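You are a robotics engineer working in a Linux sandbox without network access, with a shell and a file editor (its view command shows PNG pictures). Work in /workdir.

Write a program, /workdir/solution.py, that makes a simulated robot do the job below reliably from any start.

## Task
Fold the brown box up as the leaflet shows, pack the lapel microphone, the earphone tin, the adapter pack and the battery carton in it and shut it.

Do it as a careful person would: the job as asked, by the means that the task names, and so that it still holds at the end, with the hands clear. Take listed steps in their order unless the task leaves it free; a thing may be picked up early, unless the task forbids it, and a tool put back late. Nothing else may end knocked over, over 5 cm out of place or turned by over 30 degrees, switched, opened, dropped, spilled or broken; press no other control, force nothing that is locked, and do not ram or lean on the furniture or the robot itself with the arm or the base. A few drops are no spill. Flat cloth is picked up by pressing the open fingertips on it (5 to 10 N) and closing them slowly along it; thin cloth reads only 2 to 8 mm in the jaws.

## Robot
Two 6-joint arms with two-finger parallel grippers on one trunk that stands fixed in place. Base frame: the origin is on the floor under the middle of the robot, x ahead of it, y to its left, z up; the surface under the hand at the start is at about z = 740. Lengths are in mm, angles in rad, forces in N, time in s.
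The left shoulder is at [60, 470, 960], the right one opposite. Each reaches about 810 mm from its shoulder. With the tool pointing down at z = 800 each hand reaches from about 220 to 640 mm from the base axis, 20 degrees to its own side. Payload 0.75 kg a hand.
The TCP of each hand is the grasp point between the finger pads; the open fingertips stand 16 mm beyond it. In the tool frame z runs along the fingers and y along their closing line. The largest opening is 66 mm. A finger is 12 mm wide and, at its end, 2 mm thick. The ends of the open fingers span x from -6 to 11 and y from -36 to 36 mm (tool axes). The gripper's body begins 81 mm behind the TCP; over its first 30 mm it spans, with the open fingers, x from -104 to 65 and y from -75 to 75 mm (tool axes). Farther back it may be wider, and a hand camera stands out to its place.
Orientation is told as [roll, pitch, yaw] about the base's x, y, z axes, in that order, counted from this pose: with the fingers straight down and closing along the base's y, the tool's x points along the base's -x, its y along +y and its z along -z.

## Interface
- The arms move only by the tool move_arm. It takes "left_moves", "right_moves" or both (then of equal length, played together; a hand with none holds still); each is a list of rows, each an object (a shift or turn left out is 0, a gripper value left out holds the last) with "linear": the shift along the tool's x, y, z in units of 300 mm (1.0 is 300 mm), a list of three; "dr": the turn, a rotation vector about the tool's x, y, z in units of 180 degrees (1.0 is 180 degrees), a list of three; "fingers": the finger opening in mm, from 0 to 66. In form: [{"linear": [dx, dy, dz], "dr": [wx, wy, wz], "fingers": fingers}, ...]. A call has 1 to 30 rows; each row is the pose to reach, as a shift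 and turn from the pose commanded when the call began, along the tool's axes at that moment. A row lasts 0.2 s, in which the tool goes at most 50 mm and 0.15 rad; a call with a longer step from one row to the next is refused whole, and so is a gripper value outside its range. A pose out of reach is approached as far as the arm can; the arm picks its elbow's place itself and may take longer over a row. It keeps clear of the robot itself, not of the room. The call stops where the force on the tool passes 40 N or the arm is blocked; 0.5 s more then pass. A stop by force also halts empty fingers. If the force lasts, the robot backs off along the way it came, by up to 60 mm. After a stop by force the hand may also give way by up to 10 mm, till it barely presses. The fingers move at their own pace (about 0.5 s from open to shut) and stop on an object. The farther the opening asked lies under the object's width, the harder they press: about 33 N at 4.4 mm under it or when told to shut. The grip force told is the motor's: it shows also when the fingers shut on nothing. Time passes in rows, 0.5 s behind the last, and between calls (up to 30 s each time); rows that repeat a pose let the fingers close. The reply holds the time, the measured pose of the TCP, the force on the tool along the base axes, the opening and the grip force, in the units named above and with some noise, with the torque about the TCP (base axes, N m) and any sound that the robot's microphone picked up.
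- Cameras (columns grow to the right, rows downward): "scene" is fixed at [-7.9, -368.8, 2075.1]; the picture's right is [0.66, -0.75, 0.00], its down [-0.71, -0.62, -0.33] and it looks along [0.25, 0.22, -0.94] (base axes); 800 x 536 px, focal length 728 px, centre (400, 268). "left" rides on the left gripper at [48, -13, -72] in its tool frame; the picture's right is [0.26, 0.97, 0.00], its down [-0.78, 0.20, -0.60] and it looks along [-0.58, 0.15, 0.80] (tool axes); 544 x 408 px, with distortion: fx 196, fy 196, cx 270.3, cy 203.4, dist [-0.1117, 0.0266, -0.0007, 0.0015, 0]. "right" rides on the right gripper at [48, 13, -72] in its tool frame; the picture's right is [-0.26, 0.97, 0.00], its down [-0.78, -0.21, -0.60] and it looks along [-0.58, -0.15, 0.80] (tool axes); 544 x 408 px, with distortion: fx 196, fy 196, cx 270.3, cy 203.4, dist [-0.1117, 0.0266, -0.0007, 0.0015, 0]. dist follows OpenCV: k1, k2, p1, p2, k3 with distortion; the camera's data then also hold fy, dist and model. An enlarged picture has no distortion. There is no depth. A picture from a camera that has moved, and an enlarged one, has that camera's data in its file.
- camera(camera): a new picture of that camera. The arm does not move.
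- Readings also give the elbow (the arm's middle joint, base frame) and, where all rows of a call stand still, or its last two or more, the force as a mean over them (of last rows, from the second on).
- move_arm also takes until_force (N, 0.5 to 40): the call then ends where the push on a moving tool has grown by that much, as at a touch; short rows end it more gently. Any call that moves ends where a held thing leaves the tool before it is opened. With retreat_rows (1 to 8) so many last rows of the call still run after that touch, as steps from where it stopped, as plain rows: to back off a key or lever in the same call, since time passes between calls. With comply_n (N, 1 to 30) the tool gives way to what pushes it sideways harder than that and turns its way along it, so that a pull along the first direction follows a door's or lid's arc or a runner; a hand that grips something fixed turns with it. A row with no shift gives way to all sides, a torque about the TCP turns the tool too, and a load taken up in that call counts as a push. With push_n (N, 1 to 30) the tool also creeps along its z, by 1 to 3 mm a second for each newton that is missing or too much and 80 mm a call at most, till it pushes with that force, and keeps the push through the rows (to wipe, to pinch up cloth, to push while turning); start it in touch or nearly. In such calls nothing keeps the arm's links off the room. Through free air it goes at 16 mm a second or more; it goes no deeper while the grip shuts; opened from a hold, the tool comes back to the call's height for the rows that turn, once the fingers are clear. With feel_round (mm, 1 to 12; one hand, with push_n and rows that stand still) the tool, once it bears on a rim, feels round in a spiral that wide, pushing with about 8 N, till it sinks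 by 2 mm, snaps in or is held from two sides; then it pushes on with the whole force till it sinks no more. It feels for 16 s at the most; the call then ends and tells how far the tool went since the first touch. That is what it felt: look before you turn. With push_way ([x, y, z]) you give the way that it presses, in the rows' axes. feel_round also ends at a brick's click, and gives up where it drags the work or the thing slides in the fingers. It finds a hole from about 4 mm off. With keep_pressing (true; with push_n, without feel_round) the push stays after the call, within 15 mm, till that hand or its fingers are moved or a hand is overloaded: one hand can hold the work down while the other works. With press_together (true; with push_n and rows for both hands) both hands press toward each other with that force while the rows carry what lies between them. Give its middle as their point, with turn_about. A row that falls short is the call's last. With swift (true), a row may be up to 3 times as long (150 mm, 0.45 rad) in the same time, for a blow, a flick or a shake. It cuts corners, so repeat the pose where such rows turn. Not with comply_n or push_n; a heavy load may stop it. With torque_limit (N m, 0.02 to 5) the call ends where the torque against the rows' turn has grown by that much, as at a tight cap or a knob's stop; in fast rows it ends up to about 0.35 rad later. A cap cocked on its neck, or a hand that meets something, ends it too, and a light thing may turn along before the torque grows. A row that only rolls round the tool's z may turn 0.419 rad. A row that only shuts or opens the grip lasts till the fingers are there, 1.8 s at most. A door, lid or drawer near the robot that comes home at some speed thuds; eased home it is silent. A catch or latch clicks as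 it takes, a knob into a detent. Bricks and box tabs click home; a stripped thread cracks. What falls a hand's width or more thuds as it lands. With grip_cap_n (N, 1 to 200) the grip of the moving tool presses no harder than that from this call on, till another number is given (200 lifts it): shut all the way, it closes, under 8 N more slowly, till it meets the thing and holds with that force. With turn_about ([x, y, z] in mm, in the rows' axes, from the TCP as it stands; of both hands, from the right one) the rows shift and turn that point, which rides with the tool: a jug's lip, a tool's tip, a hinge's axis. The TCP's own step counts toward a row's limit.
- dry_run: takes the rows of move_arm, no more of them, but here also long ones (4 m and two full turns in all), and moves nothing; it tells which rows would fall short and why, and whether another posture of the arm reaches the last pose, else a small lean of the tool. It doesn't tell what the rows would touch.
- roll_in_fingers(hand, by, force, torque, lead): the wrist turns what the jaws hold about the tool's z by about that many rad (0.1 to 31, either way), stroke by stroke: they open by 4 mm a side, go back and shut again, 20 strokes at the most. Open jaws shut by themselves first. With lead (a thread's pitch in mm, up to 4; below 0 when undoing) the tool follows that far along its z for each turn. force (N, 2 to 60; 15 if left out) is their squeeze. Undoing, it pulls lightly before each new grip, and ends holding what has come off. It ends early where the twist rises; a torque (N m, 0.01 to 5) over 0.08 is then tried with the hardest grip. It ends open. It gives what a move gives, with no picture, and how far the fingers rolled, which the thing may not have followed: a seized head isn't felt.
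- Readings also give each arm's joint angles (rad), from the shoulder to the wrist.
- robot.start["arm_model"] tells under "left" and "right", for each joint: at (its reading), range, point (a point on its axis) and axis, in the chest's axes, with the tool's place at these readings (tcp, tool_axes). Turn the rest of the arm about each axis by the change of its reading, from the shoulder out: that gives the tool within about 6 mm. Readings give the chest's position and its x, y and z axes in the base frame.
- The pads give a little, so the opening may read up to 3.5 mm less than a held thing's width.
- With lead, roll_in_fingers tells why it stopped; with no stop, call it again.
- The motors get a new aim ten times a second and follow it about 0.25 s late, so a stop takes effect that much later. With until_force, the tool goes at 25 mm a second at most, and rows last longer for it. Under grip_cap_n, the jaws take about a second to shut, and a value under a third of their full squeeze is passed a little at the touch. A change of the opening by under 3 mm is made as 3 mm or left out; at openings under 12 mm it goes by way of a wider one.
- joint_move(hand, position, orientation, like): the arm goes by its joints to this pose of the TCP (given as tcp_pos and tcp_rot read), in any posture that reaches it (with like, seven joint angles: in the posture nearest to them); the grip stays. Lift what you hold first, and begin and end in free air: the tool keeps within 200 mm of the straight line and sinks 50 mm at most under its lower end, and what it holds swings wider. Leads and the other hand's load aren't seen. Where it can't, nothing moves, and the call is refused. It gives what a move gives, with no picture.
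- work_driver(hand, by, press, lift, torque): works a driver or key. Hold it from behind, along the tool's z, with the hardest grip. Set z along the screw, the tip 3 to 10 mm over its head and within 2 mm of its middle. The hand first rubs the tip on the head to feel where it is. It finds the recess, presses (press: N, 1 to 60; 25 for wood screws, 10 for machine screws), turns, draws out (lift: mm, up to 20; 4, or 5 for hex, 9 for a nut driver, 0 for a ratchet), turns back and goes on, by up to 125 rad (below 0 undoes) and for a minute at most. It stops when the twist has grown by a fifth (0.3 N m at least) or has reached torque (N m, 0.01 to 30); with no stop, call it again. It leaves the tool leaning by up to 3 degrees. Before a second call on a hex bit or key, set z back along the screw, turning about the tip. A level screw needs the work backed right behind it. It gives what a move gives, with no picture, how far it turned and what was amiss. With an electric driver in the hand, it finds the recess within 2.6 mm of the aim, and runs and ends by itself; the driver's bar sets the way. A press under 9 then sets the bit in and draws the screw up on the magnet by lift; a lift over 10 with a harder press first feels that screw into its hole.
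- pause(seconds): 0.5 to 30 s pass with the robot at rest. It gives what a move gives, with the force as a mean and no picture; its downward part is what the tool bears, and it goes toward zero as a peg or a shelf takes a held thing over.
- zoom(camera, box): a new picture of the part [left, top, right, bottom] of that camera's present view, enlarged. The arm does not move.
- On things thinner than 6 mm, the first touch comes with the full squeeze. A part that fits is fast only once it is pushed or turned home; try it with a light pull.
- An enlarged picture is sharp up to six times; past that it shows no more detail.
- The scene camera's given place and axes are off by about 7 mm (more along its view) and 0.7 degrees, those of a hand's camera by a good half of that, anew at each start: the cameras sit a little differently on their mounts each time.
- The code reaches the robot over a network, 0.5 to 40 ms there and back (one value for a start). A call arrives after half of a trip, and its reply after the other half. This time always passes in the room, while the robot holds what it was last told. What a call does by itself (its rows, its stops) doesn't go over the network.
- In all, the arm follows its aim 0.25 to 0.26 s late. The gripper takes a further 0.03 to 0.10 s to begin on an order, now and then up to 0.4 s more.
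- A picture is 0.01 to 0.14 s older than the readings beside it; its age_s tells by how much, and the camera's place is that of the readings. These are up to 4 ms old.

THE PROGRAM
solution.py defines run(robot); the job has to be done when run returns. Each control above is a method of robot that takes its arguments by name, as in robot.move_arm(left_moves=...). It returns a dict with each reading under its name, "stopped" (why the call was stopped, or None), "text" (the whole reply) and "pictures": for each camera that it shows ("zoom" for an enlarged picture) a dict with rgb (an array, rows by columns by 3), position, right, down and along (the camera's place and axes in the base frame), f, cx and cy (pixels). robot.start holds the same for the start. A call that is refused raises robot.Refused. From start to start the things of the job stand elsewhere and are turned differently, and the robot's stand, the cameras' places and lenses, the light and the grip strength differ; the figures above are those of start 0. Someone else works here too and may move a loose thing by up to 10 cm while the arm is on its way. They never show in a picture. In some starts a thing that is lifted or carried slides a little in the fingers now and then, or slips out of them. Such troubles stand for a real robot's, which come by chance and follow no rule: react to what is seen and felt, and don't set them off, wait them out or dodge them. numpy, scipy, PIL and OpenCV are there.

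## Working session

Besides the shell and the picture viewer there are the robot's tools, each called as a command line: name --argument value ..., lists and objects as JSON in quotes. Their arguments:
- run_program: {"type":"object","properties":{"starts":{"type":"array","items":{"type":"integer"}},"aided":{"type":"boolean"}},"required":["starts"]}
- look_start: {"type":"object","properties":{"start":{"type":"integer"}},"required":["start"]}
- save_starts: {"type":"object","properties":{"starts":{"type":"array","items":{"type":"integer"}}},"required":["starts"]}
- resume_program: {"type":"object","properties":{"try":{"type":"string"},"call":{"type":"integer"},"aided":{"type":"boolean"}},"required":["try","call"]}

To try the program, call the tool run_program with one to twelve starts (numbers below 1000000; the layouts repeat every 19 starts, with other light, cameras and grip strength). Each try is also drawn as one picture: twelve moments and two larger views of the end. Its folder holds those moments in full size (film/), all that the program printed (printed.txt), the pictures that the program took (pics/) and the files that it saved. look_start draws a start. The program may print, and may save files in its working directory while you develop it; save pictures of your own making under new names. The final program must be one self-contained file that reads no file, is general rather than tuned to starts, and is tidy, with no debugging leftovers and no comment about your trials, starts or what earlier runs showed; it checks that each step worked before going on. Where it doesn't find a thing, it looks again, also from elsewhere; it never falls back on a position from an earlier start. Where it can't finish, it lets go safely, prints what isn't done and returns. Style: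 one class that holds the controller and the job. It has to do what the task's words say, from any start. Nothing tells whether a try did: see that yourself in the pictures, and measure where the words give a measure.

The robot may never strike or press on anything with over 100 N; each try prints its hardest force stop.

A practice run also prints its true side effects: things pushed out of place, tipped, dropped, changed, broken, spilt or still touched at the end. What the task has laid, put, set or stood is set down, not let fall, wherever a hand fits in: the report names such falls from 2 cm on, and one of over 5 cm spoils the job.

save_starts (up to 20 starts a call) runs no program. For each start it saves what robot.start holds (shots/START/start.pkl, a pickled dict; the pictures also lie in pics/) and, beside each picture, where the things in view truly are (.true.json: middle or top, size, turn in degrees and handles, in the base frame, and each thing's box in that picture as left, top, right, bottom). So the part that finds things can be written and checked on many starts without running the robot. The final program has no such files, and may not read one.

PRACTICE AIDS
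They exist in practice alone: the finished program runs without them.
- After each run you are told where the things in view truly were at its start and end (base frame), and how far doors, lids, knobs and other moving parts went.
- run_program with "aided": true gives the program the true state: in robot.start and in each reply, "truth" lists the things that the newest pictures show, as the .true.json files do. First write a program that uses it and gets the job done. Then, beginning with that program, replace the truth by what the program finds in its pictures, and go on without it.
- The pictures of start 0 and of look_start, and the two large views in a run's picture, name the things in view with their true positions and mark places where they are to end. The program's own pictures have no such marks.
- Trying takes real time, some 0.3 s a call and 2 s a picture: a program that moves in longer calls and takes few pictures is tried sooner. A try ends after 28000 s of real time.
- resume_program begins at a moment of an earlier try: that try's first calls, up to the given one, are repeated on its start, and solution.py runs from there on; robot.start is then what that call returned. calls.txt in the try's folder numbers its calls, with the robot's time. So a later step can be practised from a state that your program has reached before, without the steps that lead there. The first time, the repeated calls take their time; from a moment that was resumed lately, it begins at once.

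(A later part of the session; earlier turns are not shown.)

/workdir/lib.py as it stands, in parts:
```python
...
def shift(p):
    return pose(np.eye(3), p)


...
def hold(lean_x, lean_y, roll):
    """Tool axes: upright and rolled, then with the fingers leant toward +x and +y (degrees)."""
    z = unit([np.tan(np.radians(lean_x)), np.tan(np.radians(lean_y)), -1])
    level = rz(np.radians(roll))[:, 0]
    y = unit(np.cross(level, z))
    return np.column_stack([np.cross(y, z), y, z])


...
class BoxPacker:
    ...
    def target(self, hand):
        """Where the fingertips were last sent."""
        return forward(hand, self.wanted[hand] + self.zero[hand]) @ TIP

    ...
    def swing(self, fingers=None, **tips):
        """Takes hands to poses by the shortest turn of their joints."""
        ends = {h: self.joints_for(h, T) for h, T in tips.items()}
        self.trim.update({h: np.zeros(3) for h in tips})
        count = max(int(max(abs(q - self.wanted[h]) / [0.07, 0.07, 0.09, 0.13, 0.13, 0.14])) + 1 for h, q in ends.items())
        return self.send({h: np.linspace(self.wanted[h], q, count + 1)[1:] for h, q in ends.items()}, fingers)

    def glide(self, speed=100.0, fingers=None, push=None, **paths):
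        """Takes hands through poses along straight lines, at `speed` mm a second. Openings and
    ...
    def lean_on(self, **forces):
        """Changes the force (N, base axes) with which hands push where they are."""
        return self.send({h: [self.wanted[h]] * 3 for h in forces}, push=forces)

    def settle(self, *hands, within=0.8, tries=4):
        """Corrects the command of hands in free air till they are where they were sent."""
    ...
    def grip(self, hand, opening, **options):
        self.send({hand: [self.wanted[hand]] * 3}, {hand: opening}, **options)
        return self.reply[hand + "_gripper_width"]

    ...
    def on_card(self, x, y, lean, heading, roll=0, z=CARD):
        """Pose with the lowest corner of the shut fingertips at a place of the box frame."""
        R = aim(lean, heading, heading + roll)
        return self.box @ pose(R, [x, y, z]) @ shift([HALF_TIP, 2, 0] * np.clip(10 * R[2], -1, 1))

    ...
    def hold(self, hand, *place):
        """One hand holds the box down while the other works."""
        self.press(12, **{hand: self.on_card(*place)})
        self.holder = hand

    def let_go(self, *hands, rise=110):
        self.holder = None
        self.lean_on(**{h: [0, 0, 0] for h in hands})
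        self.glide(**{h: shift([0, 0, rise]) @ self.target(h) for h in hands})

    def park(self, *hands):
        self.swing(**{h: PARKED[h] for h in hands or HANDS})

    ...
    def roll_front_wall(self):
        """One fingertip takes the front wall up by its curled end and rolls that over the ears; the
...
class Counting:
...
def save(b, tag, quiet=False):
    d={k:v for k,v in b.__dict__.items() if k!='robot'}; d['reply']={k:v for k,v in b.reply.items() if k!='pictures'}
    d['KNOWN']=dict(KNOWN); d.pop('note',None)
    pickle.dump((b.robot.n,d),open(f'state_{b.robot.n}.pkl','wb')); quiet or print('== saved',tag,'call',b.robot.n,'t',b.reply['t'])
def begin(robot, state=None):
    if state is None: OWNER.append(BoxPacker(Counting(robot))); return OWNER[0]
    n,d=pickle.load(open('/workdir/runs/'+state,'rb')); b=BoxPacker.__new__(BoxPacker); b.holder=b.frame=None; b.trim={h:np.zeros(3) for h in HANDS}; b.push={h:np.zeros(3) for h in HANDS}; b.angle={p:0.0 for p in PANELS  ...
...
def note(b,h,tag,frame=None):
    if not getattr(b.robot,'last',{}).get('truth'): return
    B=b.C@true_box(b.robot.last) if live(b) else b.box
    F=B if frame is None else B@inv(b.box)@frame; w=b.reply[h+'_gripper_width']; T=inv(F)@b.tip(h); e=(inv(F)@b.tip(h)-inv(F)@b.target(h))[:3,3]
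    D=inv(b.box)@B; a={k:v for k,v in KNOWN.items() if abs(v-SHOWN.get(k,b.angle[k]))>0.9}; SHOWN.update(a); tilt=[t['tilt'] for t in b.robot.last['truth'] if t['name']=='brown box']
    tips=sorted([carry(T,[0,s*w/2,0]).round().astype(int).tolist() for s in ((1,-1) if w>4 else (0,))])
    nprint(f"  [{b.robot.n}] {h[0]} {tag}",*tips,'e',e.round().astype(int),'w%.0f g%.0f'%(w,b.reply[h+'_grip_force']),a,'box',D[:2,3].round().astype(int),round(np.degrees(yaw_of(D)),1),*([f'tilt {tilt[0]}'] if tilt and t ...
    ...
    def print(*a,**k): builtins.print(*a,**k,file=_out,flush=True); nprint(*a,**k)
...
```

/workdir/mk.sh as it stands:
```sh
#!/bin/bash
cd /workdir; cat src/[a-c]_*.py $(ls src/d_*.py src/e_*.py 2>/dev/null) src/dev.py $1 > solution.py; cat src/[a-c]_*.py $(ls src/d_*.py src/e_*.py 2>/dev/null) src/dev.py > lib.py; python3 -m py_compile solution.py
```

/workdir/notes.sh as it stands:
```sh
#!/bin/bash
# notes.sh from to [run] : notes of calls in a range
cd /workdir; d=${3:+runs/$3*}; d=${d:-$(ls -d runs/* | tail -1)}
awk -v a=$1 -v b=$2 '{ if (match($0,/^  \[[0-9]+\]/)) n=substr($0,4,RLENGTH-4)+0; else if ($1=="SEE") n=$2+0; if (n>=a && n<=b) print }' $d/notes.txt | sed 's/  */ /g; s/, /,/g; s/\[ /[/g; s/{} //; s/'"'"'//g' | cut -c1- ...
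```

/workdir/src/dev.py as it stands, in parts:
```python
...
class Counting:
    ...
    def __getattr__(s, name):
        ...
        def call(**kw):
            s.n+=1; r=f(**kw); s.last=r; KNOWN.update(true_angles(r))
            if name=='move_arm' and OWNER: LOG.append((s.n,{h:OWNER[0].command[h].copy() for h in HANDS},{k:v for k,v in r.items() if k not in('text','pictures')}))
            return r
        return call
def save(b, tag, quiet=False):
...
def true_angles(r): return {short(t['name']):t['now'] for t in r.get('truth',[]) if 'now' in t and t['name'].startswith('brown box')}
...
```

View /workdir/runs/034_start14/film.png

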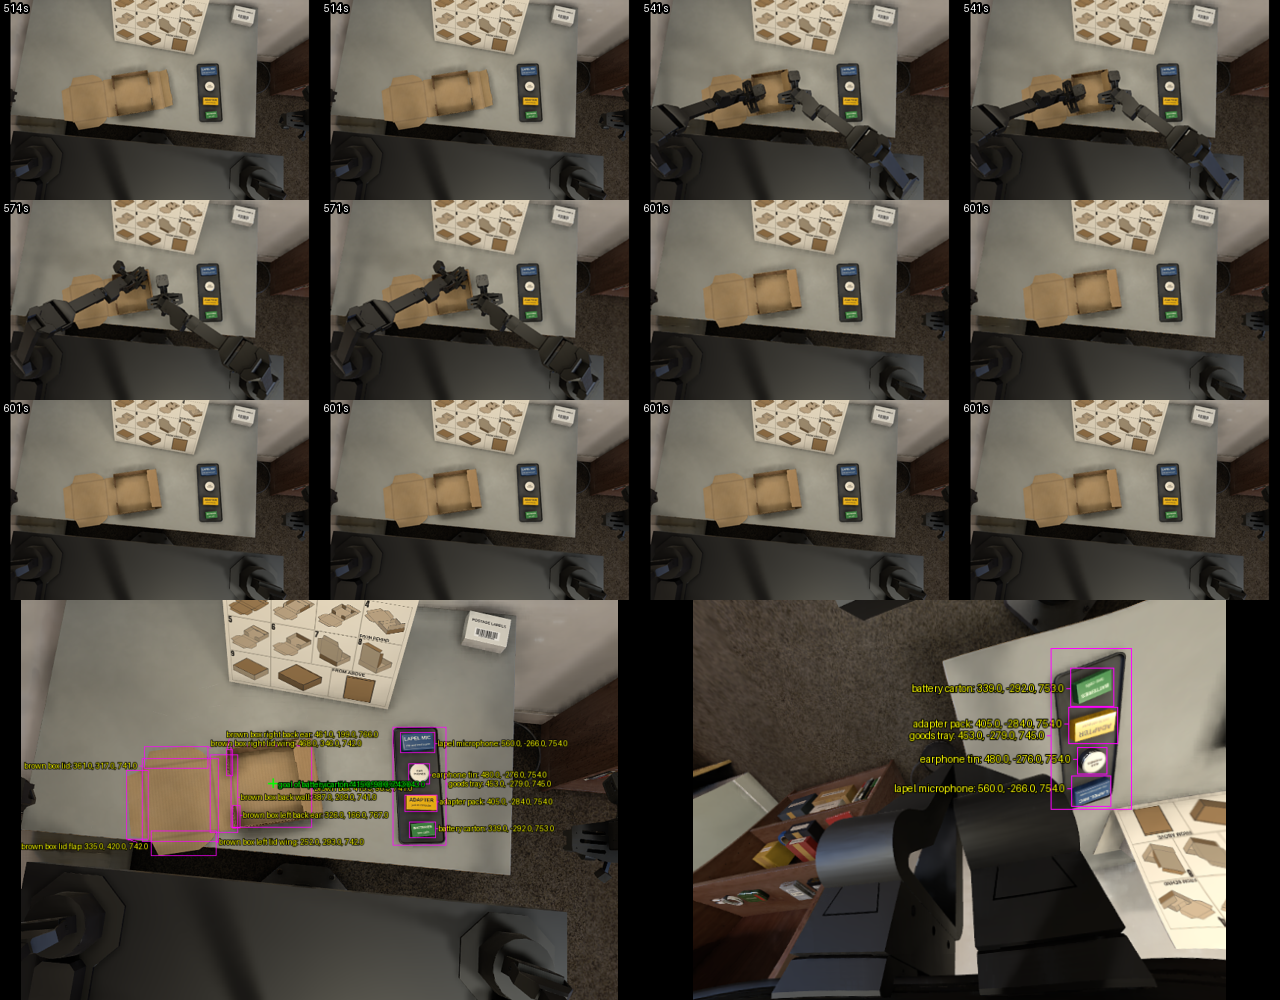

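```bash
cd /workdir; ./notes.sh 244 310 030; echo; ./notes.sh 244 276 031
```

```text
SEE 244 back [432. 89.] 3.7 {wall top: 0.8,inner wall: 8.0,near side: 85.1,near front ear: 86.5,near back ear: 87.0,far side: 89.6,far front ear: 84.8,far back ear: 87.5}
 easiest right (-1,-30,0) 8.2
 [254] r beside [3,0,34] [61,-1,1] e [2 0 -1] w66 g0 box [0 0] 0.1
 [255] r f0 [1. 1. -0.] [-7,0,36] [51,-1,3] e [3 0 1] w66 g1 box [0 0] 0.1
 [256] r f1 [3. 4. -2.] [-8,4,34] [49,1,2] e [8 3 0] w66 g1 {inner wall: 9.1} box [-2 2] 1.1
 [257] r f2 [4. 7. -4.] [-9,5,40] [48,1,7] e [9 5 -2] w66 g1 {wall top: 3.8,inner wall: 12.7} box [-7 4] 3.4
 [258] r f3 [3. 9. -4.] [-14,8,48] [44,0,19] e [4 5 -1] w66 g1 {wall top: 10.9,inner wall: 20.2} box [-17 7] 6.8
 [259] r f4 [-0. 8. -2.] [-24,9,56] [36,-1,30] e [2 2 1] w66 g0 {wall top: 20.3,inner wall: 27.2} box [-25 9] 9.2
 [260] r f5 [-1. 8. -2.] [-31,11,57] [30,0,35] e [2 2 1] w66 g1 {wall top: 27.2,inner wall: 30.4} box [-27 10] 10.1
 [261] r f6 [-2. 8. -2.] [-41,7,53] [21,-9,35] e [-7 -4 -1] w66 g0 {wall top: 37.1,inner wall: 31.7} box [-38 15] 15.0
 [262] r insist [-1. 7. -2.] [-40,8,52] [21,-9,35] e [-8 -4 -2] w66 g1 box [-39 15] 15.5
 [263] r insist [-1. 4. 0.] [-40,7,53] [22,-10,35] e [-7 -5 -2] w66 g1 {inner wall: 30.7} box [-39 15] 15.5
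 [264] r insist [0. 3. 1.] [-38,8,52] [24,-9,35] e [-6 -4 -2] w66 g1 {inner wall: 28.8} box [-39 15] 15.7
 [265] r insist [0. 2. 3.] [-34,11,53] [28,-7,36] e [-1 -1 -1] w66 g1 {near side: 86.0,wall top: 34.3,inner wall: 27.2} box [-39 15] 15.7
 [266] r insist [-0. 0. 4.] [-32,12,53] [29,-6,36] e [0 0 -1] w66 g2 box [-40 15] 15.8
 [267] r held [-32,12,53] [30,-6,36] e [0 0 -1] w66 g1 {wall top: 33.1,inner wall: 26.2} box [-40 16] 15.8
 [268] r back [8,-1,48] [64,-17,19] e [1 -2 -1] w66 g0 {wall top: 17.1,inner wall: 13.4} box [-40 16] 15.8
SEE 275 top [391. 103.] 19.5 {wall top: 17.1,inner wall: 13.4,near side: 86.2,near front ear: 86.5,near back ear: 86.9,far side: 89.6,far front ear: 84.7,far back ear: 87.3}
 easiest right (-1,20) 6.6
 [281] r before [108,2,14] e [0 2 1] w0 g18 box [0 0] 0.0
 [282] r f0 [-2. -1. 1.] [96,2,12] e [0 2 -1] w0 g18 box [0 0] 0.0
 [283] r f1 [-4. -4. 3.] [82,3,40] [104,2,23] e [7 4 -2] w29 g0 {front wall: 9.6,wall top: 25.3,inner wall: 19.4} box [1 0] 0.3
 [284] r f2 [-8. -5. 6.] [61,3,58] [100,2,27] e [9 4 0] w49 g0 {front wall: 18.7,wall top: 33.4,inner wall: 25.7} box [2 0] 0.1
 [285] r f3 [-8. -2. 5.] [32,-2,72] [71,-1,41] e [-1 0 4] w49 g0 {front wall: 38.6,wall top: 39.2,inner wall: 29.5} box [3 -1] -0.4
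 [286] r f4 [-7. -1. 2.] [9,-4,76] [47,-3,45] e [-4 -1 3] w50 g0 {far side: 88.5,front wall: 54.9,wall top: 42.0,far front ear: 86.5} box [3 -1] -0.4
 [287] r f5 [-6. -1. 1.] [-11,-3,73] [28,-3,42] e [-5 -1 2] w50 g1 {front wall: 68.0,wall top: 47.9,far front ear: 87.8} box [4 -1] -0.5
 [288] r f6 [-7. -4. 1.] [-30,-3,65] [4,-2,31] e [-7 -5 2] w48 g3 {front wall: 84.4,wall top: 50.1,near front ear: 88.9,far front ear: 89.1} box [4 -1] -0.5
 [289] r f7 [-5. -4. -0.] [-36,-2,50] [2,-2,26] e [-6 -5 -3] w45 g1 {front wall: 90.5,wall top: 68.3,near front ear: 94.1,far front ear: 90.1} box [4 -1] -0.7
 [290] r f8 [-4. -6. 2.] [-32,-1,41] [2,-1,28] e [-3 -3 0] w37 g1 {near side: 88.6,wall top: 84.2} box [4 0] -0.5
 [291] r f9 [-3. -5. 1.] [-29,1,34] [1,1,28] e [-3 -1 2] w31 g2 {near side: 90.1,far side: 90.0,front wall: 88.2,wall top: 96.9,near front ear: 90.4,inner wall: 31.7} box [4 0] -0.5
 [292] r f10 [-2. -5. -0.] [-21,2,26] [5,2,24] e [1 1 0] w26 g1 {near front ear: 89.5,inner wall: 56.1} box [5 1] -0.3
 [293] r f11 [-2. -5. -0.] [-19,2,23] [1,2,24] e [-2 0 2] w20 g12 {inner wall: 62.0} box [5 0] -0.4
 [294] r f12 [-3. -7. -0.] [-16,1,24] [1,1,24] e [-4 0 4] w17 g20 {wall top: 87.2,inner wall: 76.2} box [4 0] -0.4
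 [295] r insist [-2. -7. -2.] [-16,2,24] [1,1,24] e [-4 -1 4] w17 g19 box [4 0] -0.5
 [296] r insist [-1. -7. -4.] [-16,2,24] [1,1,24] e [-4 -1 4] w16 g19 {wall top: 86.0,inner wall: 78.0} box [4 0] -0.5
 [297] r insist [-0. -7. -6.] [-16,1,24] [1,1,24] e [-4 -2 4] w16 g19 box [3 0] -0.9
 [298] r shut [-16,1,24] [1,1,24] e [-4 -2 4] w16 g18 {inner wall: 79.0} box [3 0] -0.9
 [299] r held [-15,1,24] [1,1,24] e [-3 -2 4] w16 g17 {wall top: 83.5,inner wall: 81.9} box [3 0] -0.9
 [300] r open [-25,3,27] [5,4,27] e [-6 0 7] w30 g1 {wall top: 82.1,inner wall: 66.1} box [3 0] -0.9
 [301] r off [-17,6,108] [13,7,109] e [2 3 -1] w30 g0 {near side: 87.6,front wall: 50.3,wall top: 54.1,near front ear: 86.6,far front ear: 87.3,inner wall: 47.2} box [3 0] -0.9
SEE 306 wall [394. 103.] 18.5 {front wall: 50.1,wall top: 54.0,inner wall: 47.1,near side: 87.6,near front ear: 86.6,near back ear: 86.8,far side: 90.0,far front ear: 87.2,far back ear: 87.3}

 [254] r beside [1,0,35] [58,-1,3] e [0 0 0] w66 g0 box [0 0] 0.0
 [255] r f0 [-0. -0. -0.] [-6,1,36] [50,1,3] e [3 1 1] w66 g1 box [0 0] 0.0
 [256] r f1 [1. 2. -2.] [-8,0,43] [49,0,10] e [4 1 -1] w66 g1 {wall top: 4.2,inner wall: 12.7} box [0 0] 0.1
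 [257] r f2 [2. 4. -3.] [-10,1,49] [47,0,17] e [5 1 -4] w66 g1 {wall top: 8.0,inner wall: 16.8} box [0 0] 0.1
 [258] r f3 [2. 6. -2.] [-16,3,55] [43,0,25] e [5 4 -1] w66 g1 {wall top: 13.3,inner wall: 23.0} box [-5 4] 2.6
 [259] r f4 [2. 7. -2.] [-22,8,58] [39,1,32] e [6 6 2] w66 g1 {wall top: 17.8,inner wall: 27.8} box [-15 9] 6.7
 [260] r f5 [0. 8. -2.] [-27,11,57] [34,0,36] e [7 7 1] w66 g0 {wall top: 19.8,inner wall: 32.9} box [-21 12] 9.5
 [261] r f6 [-2. 8. -2.] [-47,3,55] [16,-8,37] e [-4 -2 0] w66 g0 {wall top: 23.8,inner wall: 52.1} box [-24 13] 10.6
 [262] r insist [-2. 8. -2.] [-46,3,54] [16,-8,37] e [-4 -2 0] w66 g1 box [-24 13] 10.7
 [263] r insist [-1. 7. -2.] [-47,3,54] [16,-8,36] e [-4 -2 0] w66 g1 box [-24 13] 10.7
 [264] r insist [-1. 6. -2.] [-46,4,54] [16,-8,37] e [-4 -2 0] w66 g1 box [-24 13] 10.7
 [265] r insist [-1. 5. -1.] [-46,3,54] [16,-8,37] e [-4 -2 0] w66 g0 box [-24 13] 10.7
 [266] r insist [-1. 4. -1.] [-46,4,53] [17,-8,36] e [-3 -2 -1] w66 g0 {wall top: 22.9} box [-24 13] 10.7
 [267] r held [-45,4,53] [17,-8,36] e [-3 -2 -1] w66 g1 box [-24 13] 10.9
 [268] r back [3,-2,55] [61,-14,26] e [3 0 -1] w66 g0 {wall top: 10.2,inner wall: 28.6} box [-24 13] 10.9
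SEE 275 top [407. 101.] 14.6 {wall top: 10.2,inner wall: 28.6,near side: 85.1,near front ear: 86.5,near back ear: 86.9,far side: 89.6,far front ear: 84.7,far back ear: 87.4}
 easiest right (-1,20) 5.2
```

```bash
cd /workdir; ./notes.sh 0 120 029 | head -40; tail -30 runs/029_start14/solution.py | cut -c1-200
```

```text
SEE 45 slid [439. 85.] 0.3 {near wing: 0.7}
 easiest right (-1,0,30) 4.5
 [59] r shut [-6,-1,1] [52,-1,-2] e [-2 -2 -1] w58 g12 box [0 0] -0.0
 [60] r 32 [-7,-1,4] [43,-1,28] e [1 -6 -1] w55 g10 {wall top: 14.9,inner wall: 21.0} box [0 0] -0.0
 [62] r open [-12,3,5] [44,4,33] e [-2 -1 2] w62 g0 {wall top: 1.2,inner wall: 7.8} box [0 0] 0.1
SEE 68 p1 [439. 85.] 0.3 {wall top: 1.2,inner wall: 7.9,near wing: 0.7}
 easiest left (-1,0,0) 17.0
 [82] l shut [-9,5,1] [49,3,-1] e [1 4 0] w58 g11 box [-1 1] 0.5
 [83] l 40 [-5,4,2] [39,3,28] e [6 4 -1] w52 g11 {near side: 37.4} box [-1 1] 0.5
 [85] l open [0,4,2] [44,4,29] e [10 4 -1] w52 g0 {near side: 15.6} box [0 0] 0.4
 easiest left (-1,-10,-10) 0.7
 [95] l shut [-12,-7,0] [48,-7,-2] e [-2 0 -2] w60 g11 box [1 1] 0.1
 [96] l 40 [1,-6,2] [14,-7,9] e [-11 5 -12] w14 g0 {far side: 5.5} box [-4 2] 2.1
 [98] l open [13,-9,12] [18,-9,15] e [-3 2 -3] w6 g0 {far side: 4.5} box [-4 2] 1.9
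 [108] l shut [-3,-9,0] [48,-10,-2] e [-2 1 -2] w51 g11 box [-2 2] 1.4
 [109] l 40 [0,-10,2] [40,-11,25] e [-1 3 -3] w46 g12 {far side: 37.7} box [-6 3] 2.7
 [111] l open [-1,-9,3] [45,-12,29] e [0 4 -1] w52 g0 {far side: 17.5} box [-7 3] 3.1
SEE 117 p2 [432. 87.] 3.4 {wall top: 1.1,inner wall: 7.9,near side: 15.5,far side: 17.5}
 easiest left (-1,-24,10) 4.8
def true_see(b,tag='',centre=(0,60,20),width=760):
    if isinstance(b.robot._r,tuple(globals().get('MOCKS',()))): return
    r=b.robot.camera(camera='scene'); A=KNOWN; B=true_box(r)
    pic=b.look_down(carry(b.box,centre),width)
    if not hasattr(b,'C'): b.C=b.box@inv(B)
    before=(b.box.copy(),dict(b.angle))
    b.box=b.C@B; b.angle.update(A)
    pickle.dump(dict(pic=pic,camera=b.scene_camera,box=b.box,angle=dict(b.angle),seen=list(A),before=before,tips={h:b.tip(h) for h in HANDS}),open(f'v_{b.robot.n:03d}_{tag}.pkl','wb')); Image.fromarra
    print('SEE',b.robot.n,tag,b.box[:2,3].round(),round(np.degrees(yaw_of(b.box)),1),{k:v for k,v in b.angle.items() if abs(v)>0.6})
    save(b,tag,quiet=True)
BoxPacker.see=true_see

def sync(b):
    """truth instead of a look, without moving the hands"""
    if live(b): b.box=b.C@true_box(b.robot.last); b.angle.update(KNOWN); print('SYNC',b.robot.n,b.box[:2,3].round(),round(np.degrees(yaw_of(b.box)),1),{k:v for k,v in b.angle.items() if abs(v)>0.9})
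def run(robot):
    b=begin(robot,'013_start14/state_slid.pkl'); b.park(); b.see('slid')
    b.hold('left',0,48,35,-82)
    b.prise('right',b.crease('wall top',0),52.8,upto=32,back=8); b.angle.update({'inner wall':6,'wall top':3}); b.let_go('left'); b.park(); b.see('p1')
    b.hold('right',0,-115,35,82)
    for end,s in ENDS.items():
        b.prise('left',b.crease(end+' side',66*s),49.1,upto=40); b.angle[end+' side']=16
    b.let_go('right'); b.park(); b.see('p2')
    b.hold('right',0,-48,35,82)
    for end,s in ENDS.items(): b.fold_side(end)
    b.let_go('right'); b.park(); b.see('sides')
    for which,holder,spot in (('front','left',(0,48,35,-82)),('back','right',(0,-48,35,82))):
        b.hold(holder,*spot)
        for end in ENDS: b.fold_ear(end,which)
        b.let_go(holder); b.park(); b.see(which)
```

```bash
cd /workdir; cat > e13.py <<'EOF'
def run(robot):
    b=begin(robot,'030_start14/state_275.pkl')
    def seat():
        b.note('right','shut2'); print(b.reply['text'])
        T=b.target('right')
        for dz in (4,8):
            b.glide(speed=15,right=shift([0,0,dz])@T); b.note('right',f'up {dz}')
        for dz in (4,0,-3):
            b.glide(speed=15,right=shift([0,0,dz])@T); b.note('right',f'down {dz}')
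        b.grip('right',50); b.note('right','open')
        b.glide(right=shift([0,0,80])@T); b.note('right','off')
        b.let_go('left')
    b.seat_tabs=seat
    b.hold('left',-10,48,35,-82)
    b.roll_front_wall()
    del b.seat_tabs
    b.park(); b.see('wall')
EOF
./mk.sh e13.py
```

```text
(no output)
```

resume_program --try "030_start14" --call 275 --aided true

```text
start 14: the program ran to its end; ended at 565 s after 37 calls; force stops 0; side effects: none; picture: runs/035_start14/film.png
truly, at the start (base frame, mm): brown box middle [427.0, 28.0, 741.0], turned -6.0 degrees; lapel microphone middle [560.0, -266.0, 754.0], turned -80.0 degrees; brown box inside top [427.0, 30.0, 743.0], turned -6.0 degrees; earphone tin middle [480.0, -276.0, 754.0], turned -83.0 degrees; adapter pack middle [405.0, -284.0, 754.0], turned -86.0 degrees; battery carton middle [339.0, -292.0, 753.0], turned -79.0 degrees; goods tray middle [453.0, -279.0, 745.0], turned -83.0 degrees; brown box left side middle [307.0, 42.0, 741.0], turned to 0.0 degrees (shut 90.0, open 0.0); brown box left front ear middle [294.0, -75.0, 741.0], turned to -0.0 degrees (shut 90.0, open 0.0); brown box front wall middle [414.0, -87.0, 741.0], turned to -0.0 degrees (shut 90.0, open 0.0); brown box inner wall middle [408.0, -142.0, 741.0], turned to 0.0 degrees (shut 90.0, open 0.0); brown box wall top middle [411.0, -115.0, 741.0], turned to -0.0 degrees (shut 90.0, open 0.0); brown box left back ear middle [320.0, 157.0, 741.0], turned to 0.0 degrees (shut 90.0, open 0.0); brown box back wall middle [440.0, 144.0, 741.0], turned to -0.0 degrees (shut 90.0, open 0.0); brown box right side middle [548.0, 14.0, 741.0], turned to 0.0 degrees (shut 90.0, open 0.0); brown box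 right front ear middle [534.0, -102.0, 741.0], turned to -0.0 degrees (shut 90.0, open 0.0)
truly, at the end (base frame, mm): brown box middle [393.0, 102.0, 741.0], turned 19.0 degrees; lapel microphone middle [560.0, -266.0, 754.0], turned -80.0 degrees; brown box inside top [393.0, 104.0, 743.0], turned 19.0 degrees; earphone tin middle [480.0, -276.0, 754.0], turned -83.0 degrees; adapter pack middle [405.0, -284.0, 754.0], turned -86.0 degrees; battery carton middle [339.0, -292.0, 753.0], turned -79.0 degrees; brown box lid flap middle [284.0, 418.0, 742.0], turned to 0.2 degrees (shut 90.0, open 0.0); brown box lid middle [319.0, 317.0, 741.0], turned to -0.0 degrees (shut 90.0, open 0.0); brown box right lid wing middle [423.0, 356.0, 742.0], turned to 0.3 degrees (shut 90.0, open 0.0); brown box left lid wing middle [213.0, 284.0, 742.0], turned to 0.5 degrees (shut 90.0, open 0.0); goods tray middle [453.0, -279.0, 745.0], turned -83.0 degrees; brown box back wall middle [355.0, 212.0, 741.0], turned to 0.0 degrees (shut 90.0, open 0.0); brown box right back ear middle [429.0, 209.0, 766.0], turned to 87.3 degrees (shut 90.0, open 0.0); brown box left back ear middle [299.0, 164.0, 766.0], turned to 86.8 degrees (shut 90.0, open 0.0)
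truly, parts that move: brown box left side turns from 90 (shut) to 0 (open) degrees: 0 at the start, 0 to 90.1 on the way, 89.6 at the end; brown box left front ear turns from 90 (shut) to 0 (open) degrees: -0 at the start, -0 to 93.8 on the way, 89.6 at the end; brown box front wall turns from 90 (shut) to 0 (open) degrees: -0 at the start, -0.1 to 90.5 on the way, 89.6 at the end; brown box inner wall turns from 90 (shut) to 0 (open) degrees: 0 at the start, 0 to 109.5 on the way, 100.8 at the end; brown box wall top turns from 90 (shut) to 0 (open) degrees: -0 at the start, -0 to 97.1 on the way, 78.2 at the end; brown box left back ear turns from 90 (shut) to 0 (open) degrees: 0 at the start, 0 to 87 on the way, 86.8 at the end; brown box back wall turns from 90 (shut) to 0 (open) degrees: -0 at the start, -0 to 0.1 on the way, 0 at the end; brown box right side turns from 90 (shut) to 0 (open) degrees: 0 at the start, 0 to 90.1 on the way, 90.1 at the end
```

```bash
cd /workdir; ./notes.sh 286 400
```

```text
 [286] r f4 [-6. -0. 2.] [8,-3,74] [47,-2,44] e [-4 -2 2] w50 g0 {far side: 88.5,front wall: 57.7,wall top: 39.5,far front ear: 86.8} box [2 -1] -0.7
 [287] r f5 [-5. -0. 0.] [-11,-3,72] [28,-2,41] e [-4 -2 2] w50 g0 {front wall: 70.1,wall top: 45.1,far front ear: 87.9,inner wall: 29.9} box [2 -2] -0.9
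 [288] r f6 [-5. -2. 0.] [-32,-3,63] [2,-2,30] e [-8 -7 1] w48 g2 {front wall: 86.3,wall top: 48.7,near front ear: 89.1,far front ear: 89.3} box [2 -2] -1.0
 [289] r f7 [-2. -3. -1.] [-35,-1,50] [2,0,27] e [-5 -5 -1] w44 g2 {front wall: 90.5,wall top: 66.5,near front ear: 93.8} box [2 -1] -0.7
 [290] r f8 [-1. -4. 0.] [-33,2,39] [4,3,25] e [-2 -2 -1] w40 g0 {near side: 88.7,front wall: 88.8,wall top: 86.0,near front ear: 91.9} box [3 -1] -0.8
 [291] r f9 [-1. -4. 0.] [-30,3,33] [2,4,26] e [-2 -1 2] w33 g2 {near side: 90.0,far side: 90.0,wall top: 96.8,near front ear: 90.0,inner wall: 31.2} box [3 -1] -0.9
STOP stopped in row 3 (right hand): the held thing left the tool; the commanded pose is now the measured one []
 [292] r f10 [0. 0. 0.] [-26,5,28] [1,6,26] e [0 0 0] w27 g1 {inner wall: 44.2} box [3 -2] -1.0
STOP stopped in row 2 (right hand): the held thing left the tool; the commanded pose is now the measured one []
 [293] r f11 [0. 0. 0.] [-17,5,27] [1,5,28] e [0 0 0] w18 g10 {inner wall: 61.8} box [3 -1] -0.7
 [294] r f12 [0. 0. 0.] [-16,5,28] [0,5,27] e [-4 2 9] w16 g26 {wall top: 95.6,inner wall: 63.9} box [3 -1] -0.4
 [294] r rolled [-16,5,28] [0,5,27] e [-4 2 9] w16 g26 box [3 -1] -0.4
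 [295] r loose [-27,6,29] [1,6,29] e [1 3 5] w28 g1 {wall top: 92.0,inner wall: 49.3} box [3 -1] -0.4
 [296] r f0 [0. 1. -3.] [-28,4,11] [1,4,10] e [0 1 5] w28 g2 {wall top: 96.7,inner wall: 58.5} box [3 -1] -0.5
 [297] r f0 [2. 3. -6.] [-23,4,10] [0,4,9] e [-2 1 4] w24 g14 {wall top: 93.8,inner wall: 66.5} box [3 -1] -0.5
 [298] r f1 [2. 3. -8.] [-20,4,10] [0,4,10] e [-3 0 4] w20 g23 {wall top: 85.1,inner wall: 79.4} box [3 -1] -0.5
 [299] r f2 [2. 3. -10.] [-18,4,10] [0,4,10] e [-5 0 4] w19 g19 {wall top: 81.4,inner wall: 85.1} box [3 -1] -0.5
 [300] r shut [-16,4,10] [0,4,10] e [-4 0 4] w16 g25 {wall top: 77.0,inner wall: 92.2} box [3 -1] -0.5
 [300] r shut2 [-46,-92,11] [-46,-75,12] e [0 4 4] w16 g25 box [3 -1] -0.5
t: 549.0
left_tcp_pos: [376.2,152.1,763.4]
left_tcp_rot: [0.014,-0.619,-1.063]
left_wrist_force: [4.3,-0.5,10.3]
left_mean force: [3.73,-0.2,11.55]
left_moment: [0.29,-0.17,0.12]
left_gripper_width: 0.0
left_grip_force: 20.2
left_joint angles: [0.703,0.513,0.0,2.15,2.098,0.225,-2.409]
left_elbow: [211.9,341.1,1191.9]
right_tcp_pos: [375.0,12.9,768.7]
right_tcp_rot: [0.046,-0.348,0.302]
right_wrist_force: [4.4,8.3,3.9]
right_mean force: [4.78,9.53,3.16]
right_moment: [0.55,0.27,-0.01]
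right_gripper_width: 16.2
right_grip_force: 24.7
right_joint angles: [1.063,0.848,0.0,1.274,-0.298,0.756,0.944]
right_elbow: [189.0,-239.0,1114.3]
left joints allow a turn about the tools z of: [0.698,-5.411]
right joints allow a turn about the tools z of: [2.094,-3.84]
chest position: [-0.1,-0.0,959.9]
chest axes: [[1.0,0.0,0.0001],[0.0,1.0,0.0],[-0.0001,0.0,1.0]]
 [301] r up 4 [-46,-92,12] [-46,-78,12] e [-1 3 1] w14 g18 {wall top: 72.4,inner wall: 100.2} box [1 -2] -0.7
 [302] r up 8 [-46,-92,12] [-46,-83,12] e [-3 0 -3] w8 g21 {front wall: 90.0,wall top: 70.6,inner wall: 109.5} box [0 -2] -0.9
 [303] r down 4 [-45,-92,11] [-45,-83,11] e [-3 0 0] w8 g21 {wall top: 71.5,inner wall: 108.6} box [0 -2] -1.1
 [304] r down 0 [-45,-92,11] [-45,-83,11] e [-2 0 4] w8 g22 {wall top: 74.3,inner wall: 106.0} box [0 -2] -0.9
 [305] r down -3 [-46,-92,11] [-46,-83,11] e [-2 0 7] w8 g22 {wall top: 76.8,inner wall: 103.5} box [0 -1] -0.7
 [306] r open [-46,-63,11] [-45,-113,11] e [-2 -1 7] w50 g0 {wall top: 77.9,inner wall: 101.1} box [0 -1] -0.7
 [307] r off [-50,-63,74] [-49,-114,74] e [-6 -1 -13] w50 g0 box [0 -1] -0.7
SEE 312 wall [391. 102.] 18.7 {front wall: 89.6,wall top: 78.2,inner wall: 100.8,near side: 89.6,near front ear: 89.6,near back ear: 86.8,far side: 90.1,far front ear: 89.6,far back ear: 87.3}
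```

```bash
cd /workdir; tail -22 runs/035_start14/calls.txt | cut -c1-200; cat runs/035_start14/printed.txt | head; python3 -c "
from PIL import Image
i=Image.open('runs/035_start14/s_312_wall.png'); print(i.size); i.crop((330,120,730,420)).resize((1000,750),Image.LANCZOS).save('tmp/a.png')"
```

```text
291 537.9 s move_arm
292 539.6 s move_arm
293 541.1 s move_arm
294 542.5 s move_arm
295 543.6 s move_arm
296 544.8 s move_arm
297 546.0 s move_arm
298 547.2 s move_arm
299 547.9 s move_arm
300 549.0 s move_arm
301 550.0 s move_arm
302 551.4 s move_arm
303 552.3 s move_arm
304 553.2 s move_arm
305 554.2 s move_arm
306 556.7 s move_arm
307 558.3 s move_arm
308 559.4 s move_arm
309 561.1 s move_arm
310 565.2 s move_arm
311 565.2 s camera
312 565.3 s zoom
(800, 536)
```

View /workdir/tmp/a.png

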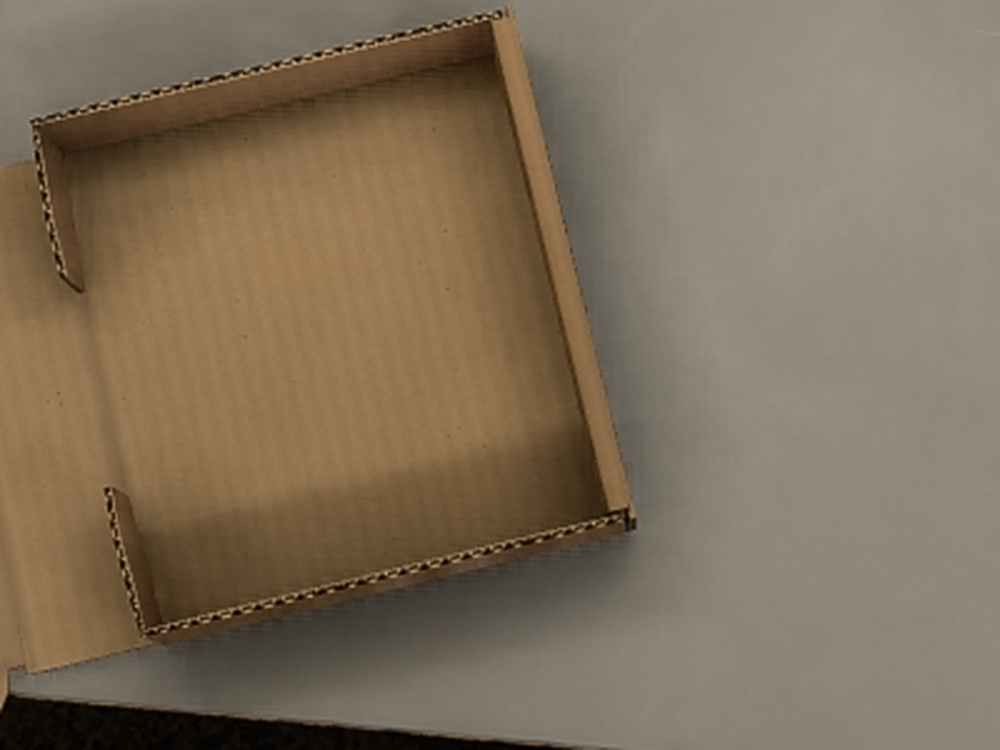

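```bash
cd /workdir; python3 - <<'EOF'
s=open('src/dev.py').read()
s=s.replace("s.last=r; KNOWN.update(true_angles(r))","s.last=r; KNOWN.update(true_angles(r))\n            for l in r.get('text','').split('\\n'):\n                if any(w in l.lower() for w in ('sound','click','thud','heard','crack')): print('SOUND',s.n,l,[k for k in r if 'sound' in k or 'hear' in k])")
open('src/dev.py','w').write(s)
EOF
cat > e13.py <<'EOF'
def run(robot):
    b=begin(robot,'035_start14/state_312.pkl')
    ridge=b.on_card(0,-87,20,90,z=51)
    b.swing(fingers={'right':0},right=shift([0,0,40])@ridge)
    b.glide(right=shift([0,0,8])@ridge); b.settle('right')
    b.glide(speed=15,right=ridge); b.note('right','on')
    for f in (8,14,20,25,30,33):
        b.lean_on(right=[0,0,-f]); b.note('right',f"press {f} {b.reply['right_wrist_force']}")
    b.let_go('right'); b.note('right','off')
    b.park(); b.see('wall')
EOF
./mk.sh e13.py
```

```text
(no output)
```

resume_program --try "035_start14" --call 312 --aided true

```text
start 14: the program ran to its end; ended at 587 s after 16 calls; force stops 0; side effects: none; picture: runs/036_start14/film.png
truly, at the start (base frame, mm): brown box middle [427.0, 28.0, 741.0], turned -6.0 degrees; lapel microphone middle [560.0, -266.0, 754.0], turned -80.0 degrees; brown box inside top [427.0, 30.0, 743.0], turned -6.0 degrees; earphone tin middle [480.0, -276.0, 754.0], turned -83.0 degrees; adapter pack middle [405.0, -284.0, 754.0], turned -86.0 degrees; battery carton middle [339.0, -292.0, 753.0], turned -79.0 degrees; goods tray middle [453.0, -279.0, 745.0], turned -83.0 degrees; brown box left side middle [307.0, 42.0, 741.0], turned to 0.0 degrees (shut 90.0, open 0.0); brown box left front ear middle [294.0, -75.0,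 741.0], turned to -0.0 degrees (shut 90.0, open 0.0); brown box front wall middle [414.0, -87.0, 741.0], turned to -0.0 degrees (shut 90.0, open 0.0); brown box inner wall middle [408.0, -142.0, 741.0], turned to 0.0 degrees (shut 90.0, open 0.0); brown box wall top middle [411.0, -115.0, 741.0], turned to -0.0 degrees (shut 90.0, open 0.0); brown box left back ear middle [320.0, 157.0, 741.0], turned to 0.0 degrees (shut 90.0, open 0.0); brown box back wall middle [440.0, 144.0, 741.0], turned to -0.0 degrees (shut 90.0, open 0.0); brown box right side middle [548.0, 14.0, 741.0], turned to 0.0 degrees (shut 90.0, open 0.0); brown box right front ear middle [534.0, -102.0, 741.0], turned to -0.0 degrees (shut 90.0, open 0.0)
truly, at the end (base frame, mm): brown box middle [393.0, 103.0, 742.0], turned 19.0 degrees; lapel microphone middle [560.0, -266.0, 754.0], turned -80.0 degrees; brown box inside top [393.0, 105.0, 743.0], turned 19.0 degrees; earphone tin middle [480.0, -276.0, 754.0], turned -83.0 degrees; adapter pack middle [405.0, -284.0, 754.0], turned -86.0 degrees; battery carton middle [339.0, -292.0, 753.0], turned -79.0 degrees; brown box lid flap middle [285.0, 419.0, 742.0], turned to 0.3 degrees (shut 90.0, open 0.0); brown box lid middle [319.0, 318.0, 741.0], turned to 0.0 degrees (shut 90.0, open 0.0); brown box right lid wing middle [423.0, 357.0, 742.0], turned to 0.3 degrees (shut 90.0, open 0.0); brown box left lid wing middle [213.0, 285.0, 742.0], turned to 0.5 degrees (shut 90.0, open 0.0); goods tray middle [453.0, -279.0, 745.0], turned -83.0 degrees; brown box back wall middle [356.0, 213.0, 742.0], turned to -0.0 degrees (shut 90.0, open 0.0); brown box right back ear middle [429.0, 210.0, 766.0], turned to 87.3 degrees (shut 90.0,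 open 0.0); brown box left back ear middle [299.0, 165.0, 766.0], turned to 86.8 degrees (shut 90.0, open 0.0)
truly, parts that move: brown box left side turns from 90 (shut) to 0 (open) degrees: 0 at the start, 0 to 90.1 on the way, 89.5 at the end; brown box left front ear turns from 90 (shut) to 0 (open) degrees: -0 at the start, -0 to 93.8 on the way, 89.6 at the end; brown box front wall turns from 90 (shut) to 0 (open) degrees: -0 at the start, -0 to 90.5 on the way, 89.5 at the end; brown box inner wall turns from 90 (shut) to 0 (open) degrees: 0 at the start, 0 to 109.5 on the way, 98.7 at the end; brown box wall top turns from 90 (shut) to 0 (open) degrees: -0 at the start, -0 to 97.1 on the way, 80.3 at the end; brown box left back ear turns from 90 (shut) to 0 (open) degrees: 0 at the start, 0 to 86.9 on the way, 86.8 at the end; brown box back wall turns from 90 (shut) to 0 (open) degrees: -0 at the start, -1.9 to 0.1 on the way, -0 at the end; brown box right side turns from 90 (shut) to 0 (open) degrees: 0 at the start, 0 to 90.1 on the way, 90.1 at the end
```

```bash
cd /workdir; ./notes.sh 0 400
```

```text
SOUND 314 heard: click,click [heard]
 [317] r on [-3,-83,54] e [-2 -1 1] w0 g18 {wall top: 80.3,inner wall: 98.7} box [1 1] 0.1
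 [318] r press 8 [1.4,-0.5,4.0] [-3,-83,54] e [-2 0 1] w0 g18 box [1 1] 0.1
 [319] r press 14 [5.0,4.8,14.0] [-3,-82,54] e [-1 0 1] w0 g18 box [1 1] 0.1
 [320] r press 20 [0.5,-0.2,18.0] [-3,-83,54] e [-1 0 1] w0 g18 box [1 1] 0.1
 [321] r press 25 [-4.0,-5.0,20.8] [-3,-84,54] e [-1 -2 1] w0 g18 {back wall: -1.7} box [2 1] 0.0 tilt 1
 [322] r press 30 [-2.0,-3.1,26.4] [-3,-85,53] e [-1 -3 1] w0 g18 box [2 1] 0.0 tilt 2
 [323] r press 33 [-1.3,-2.5,31.0] [-3,-84,53] e [-1 -2 0] w0 g18 box [2 1] 0.0 tilt 1
 [325] r off [2,-75,202] e [2 7 40] w0 g18 {back wall: -0.0} box [1 1] -0.1
SEE 328 wall [391. 103.] 18.8 {front wall: 89.5,wall top: 80.3,inner wall: 98.7,near side: 89.5,near front ear: 89.6,near back ear: 86.8,far side: 90.1,far front ear: 89.6,far back ear: 87.3}
```

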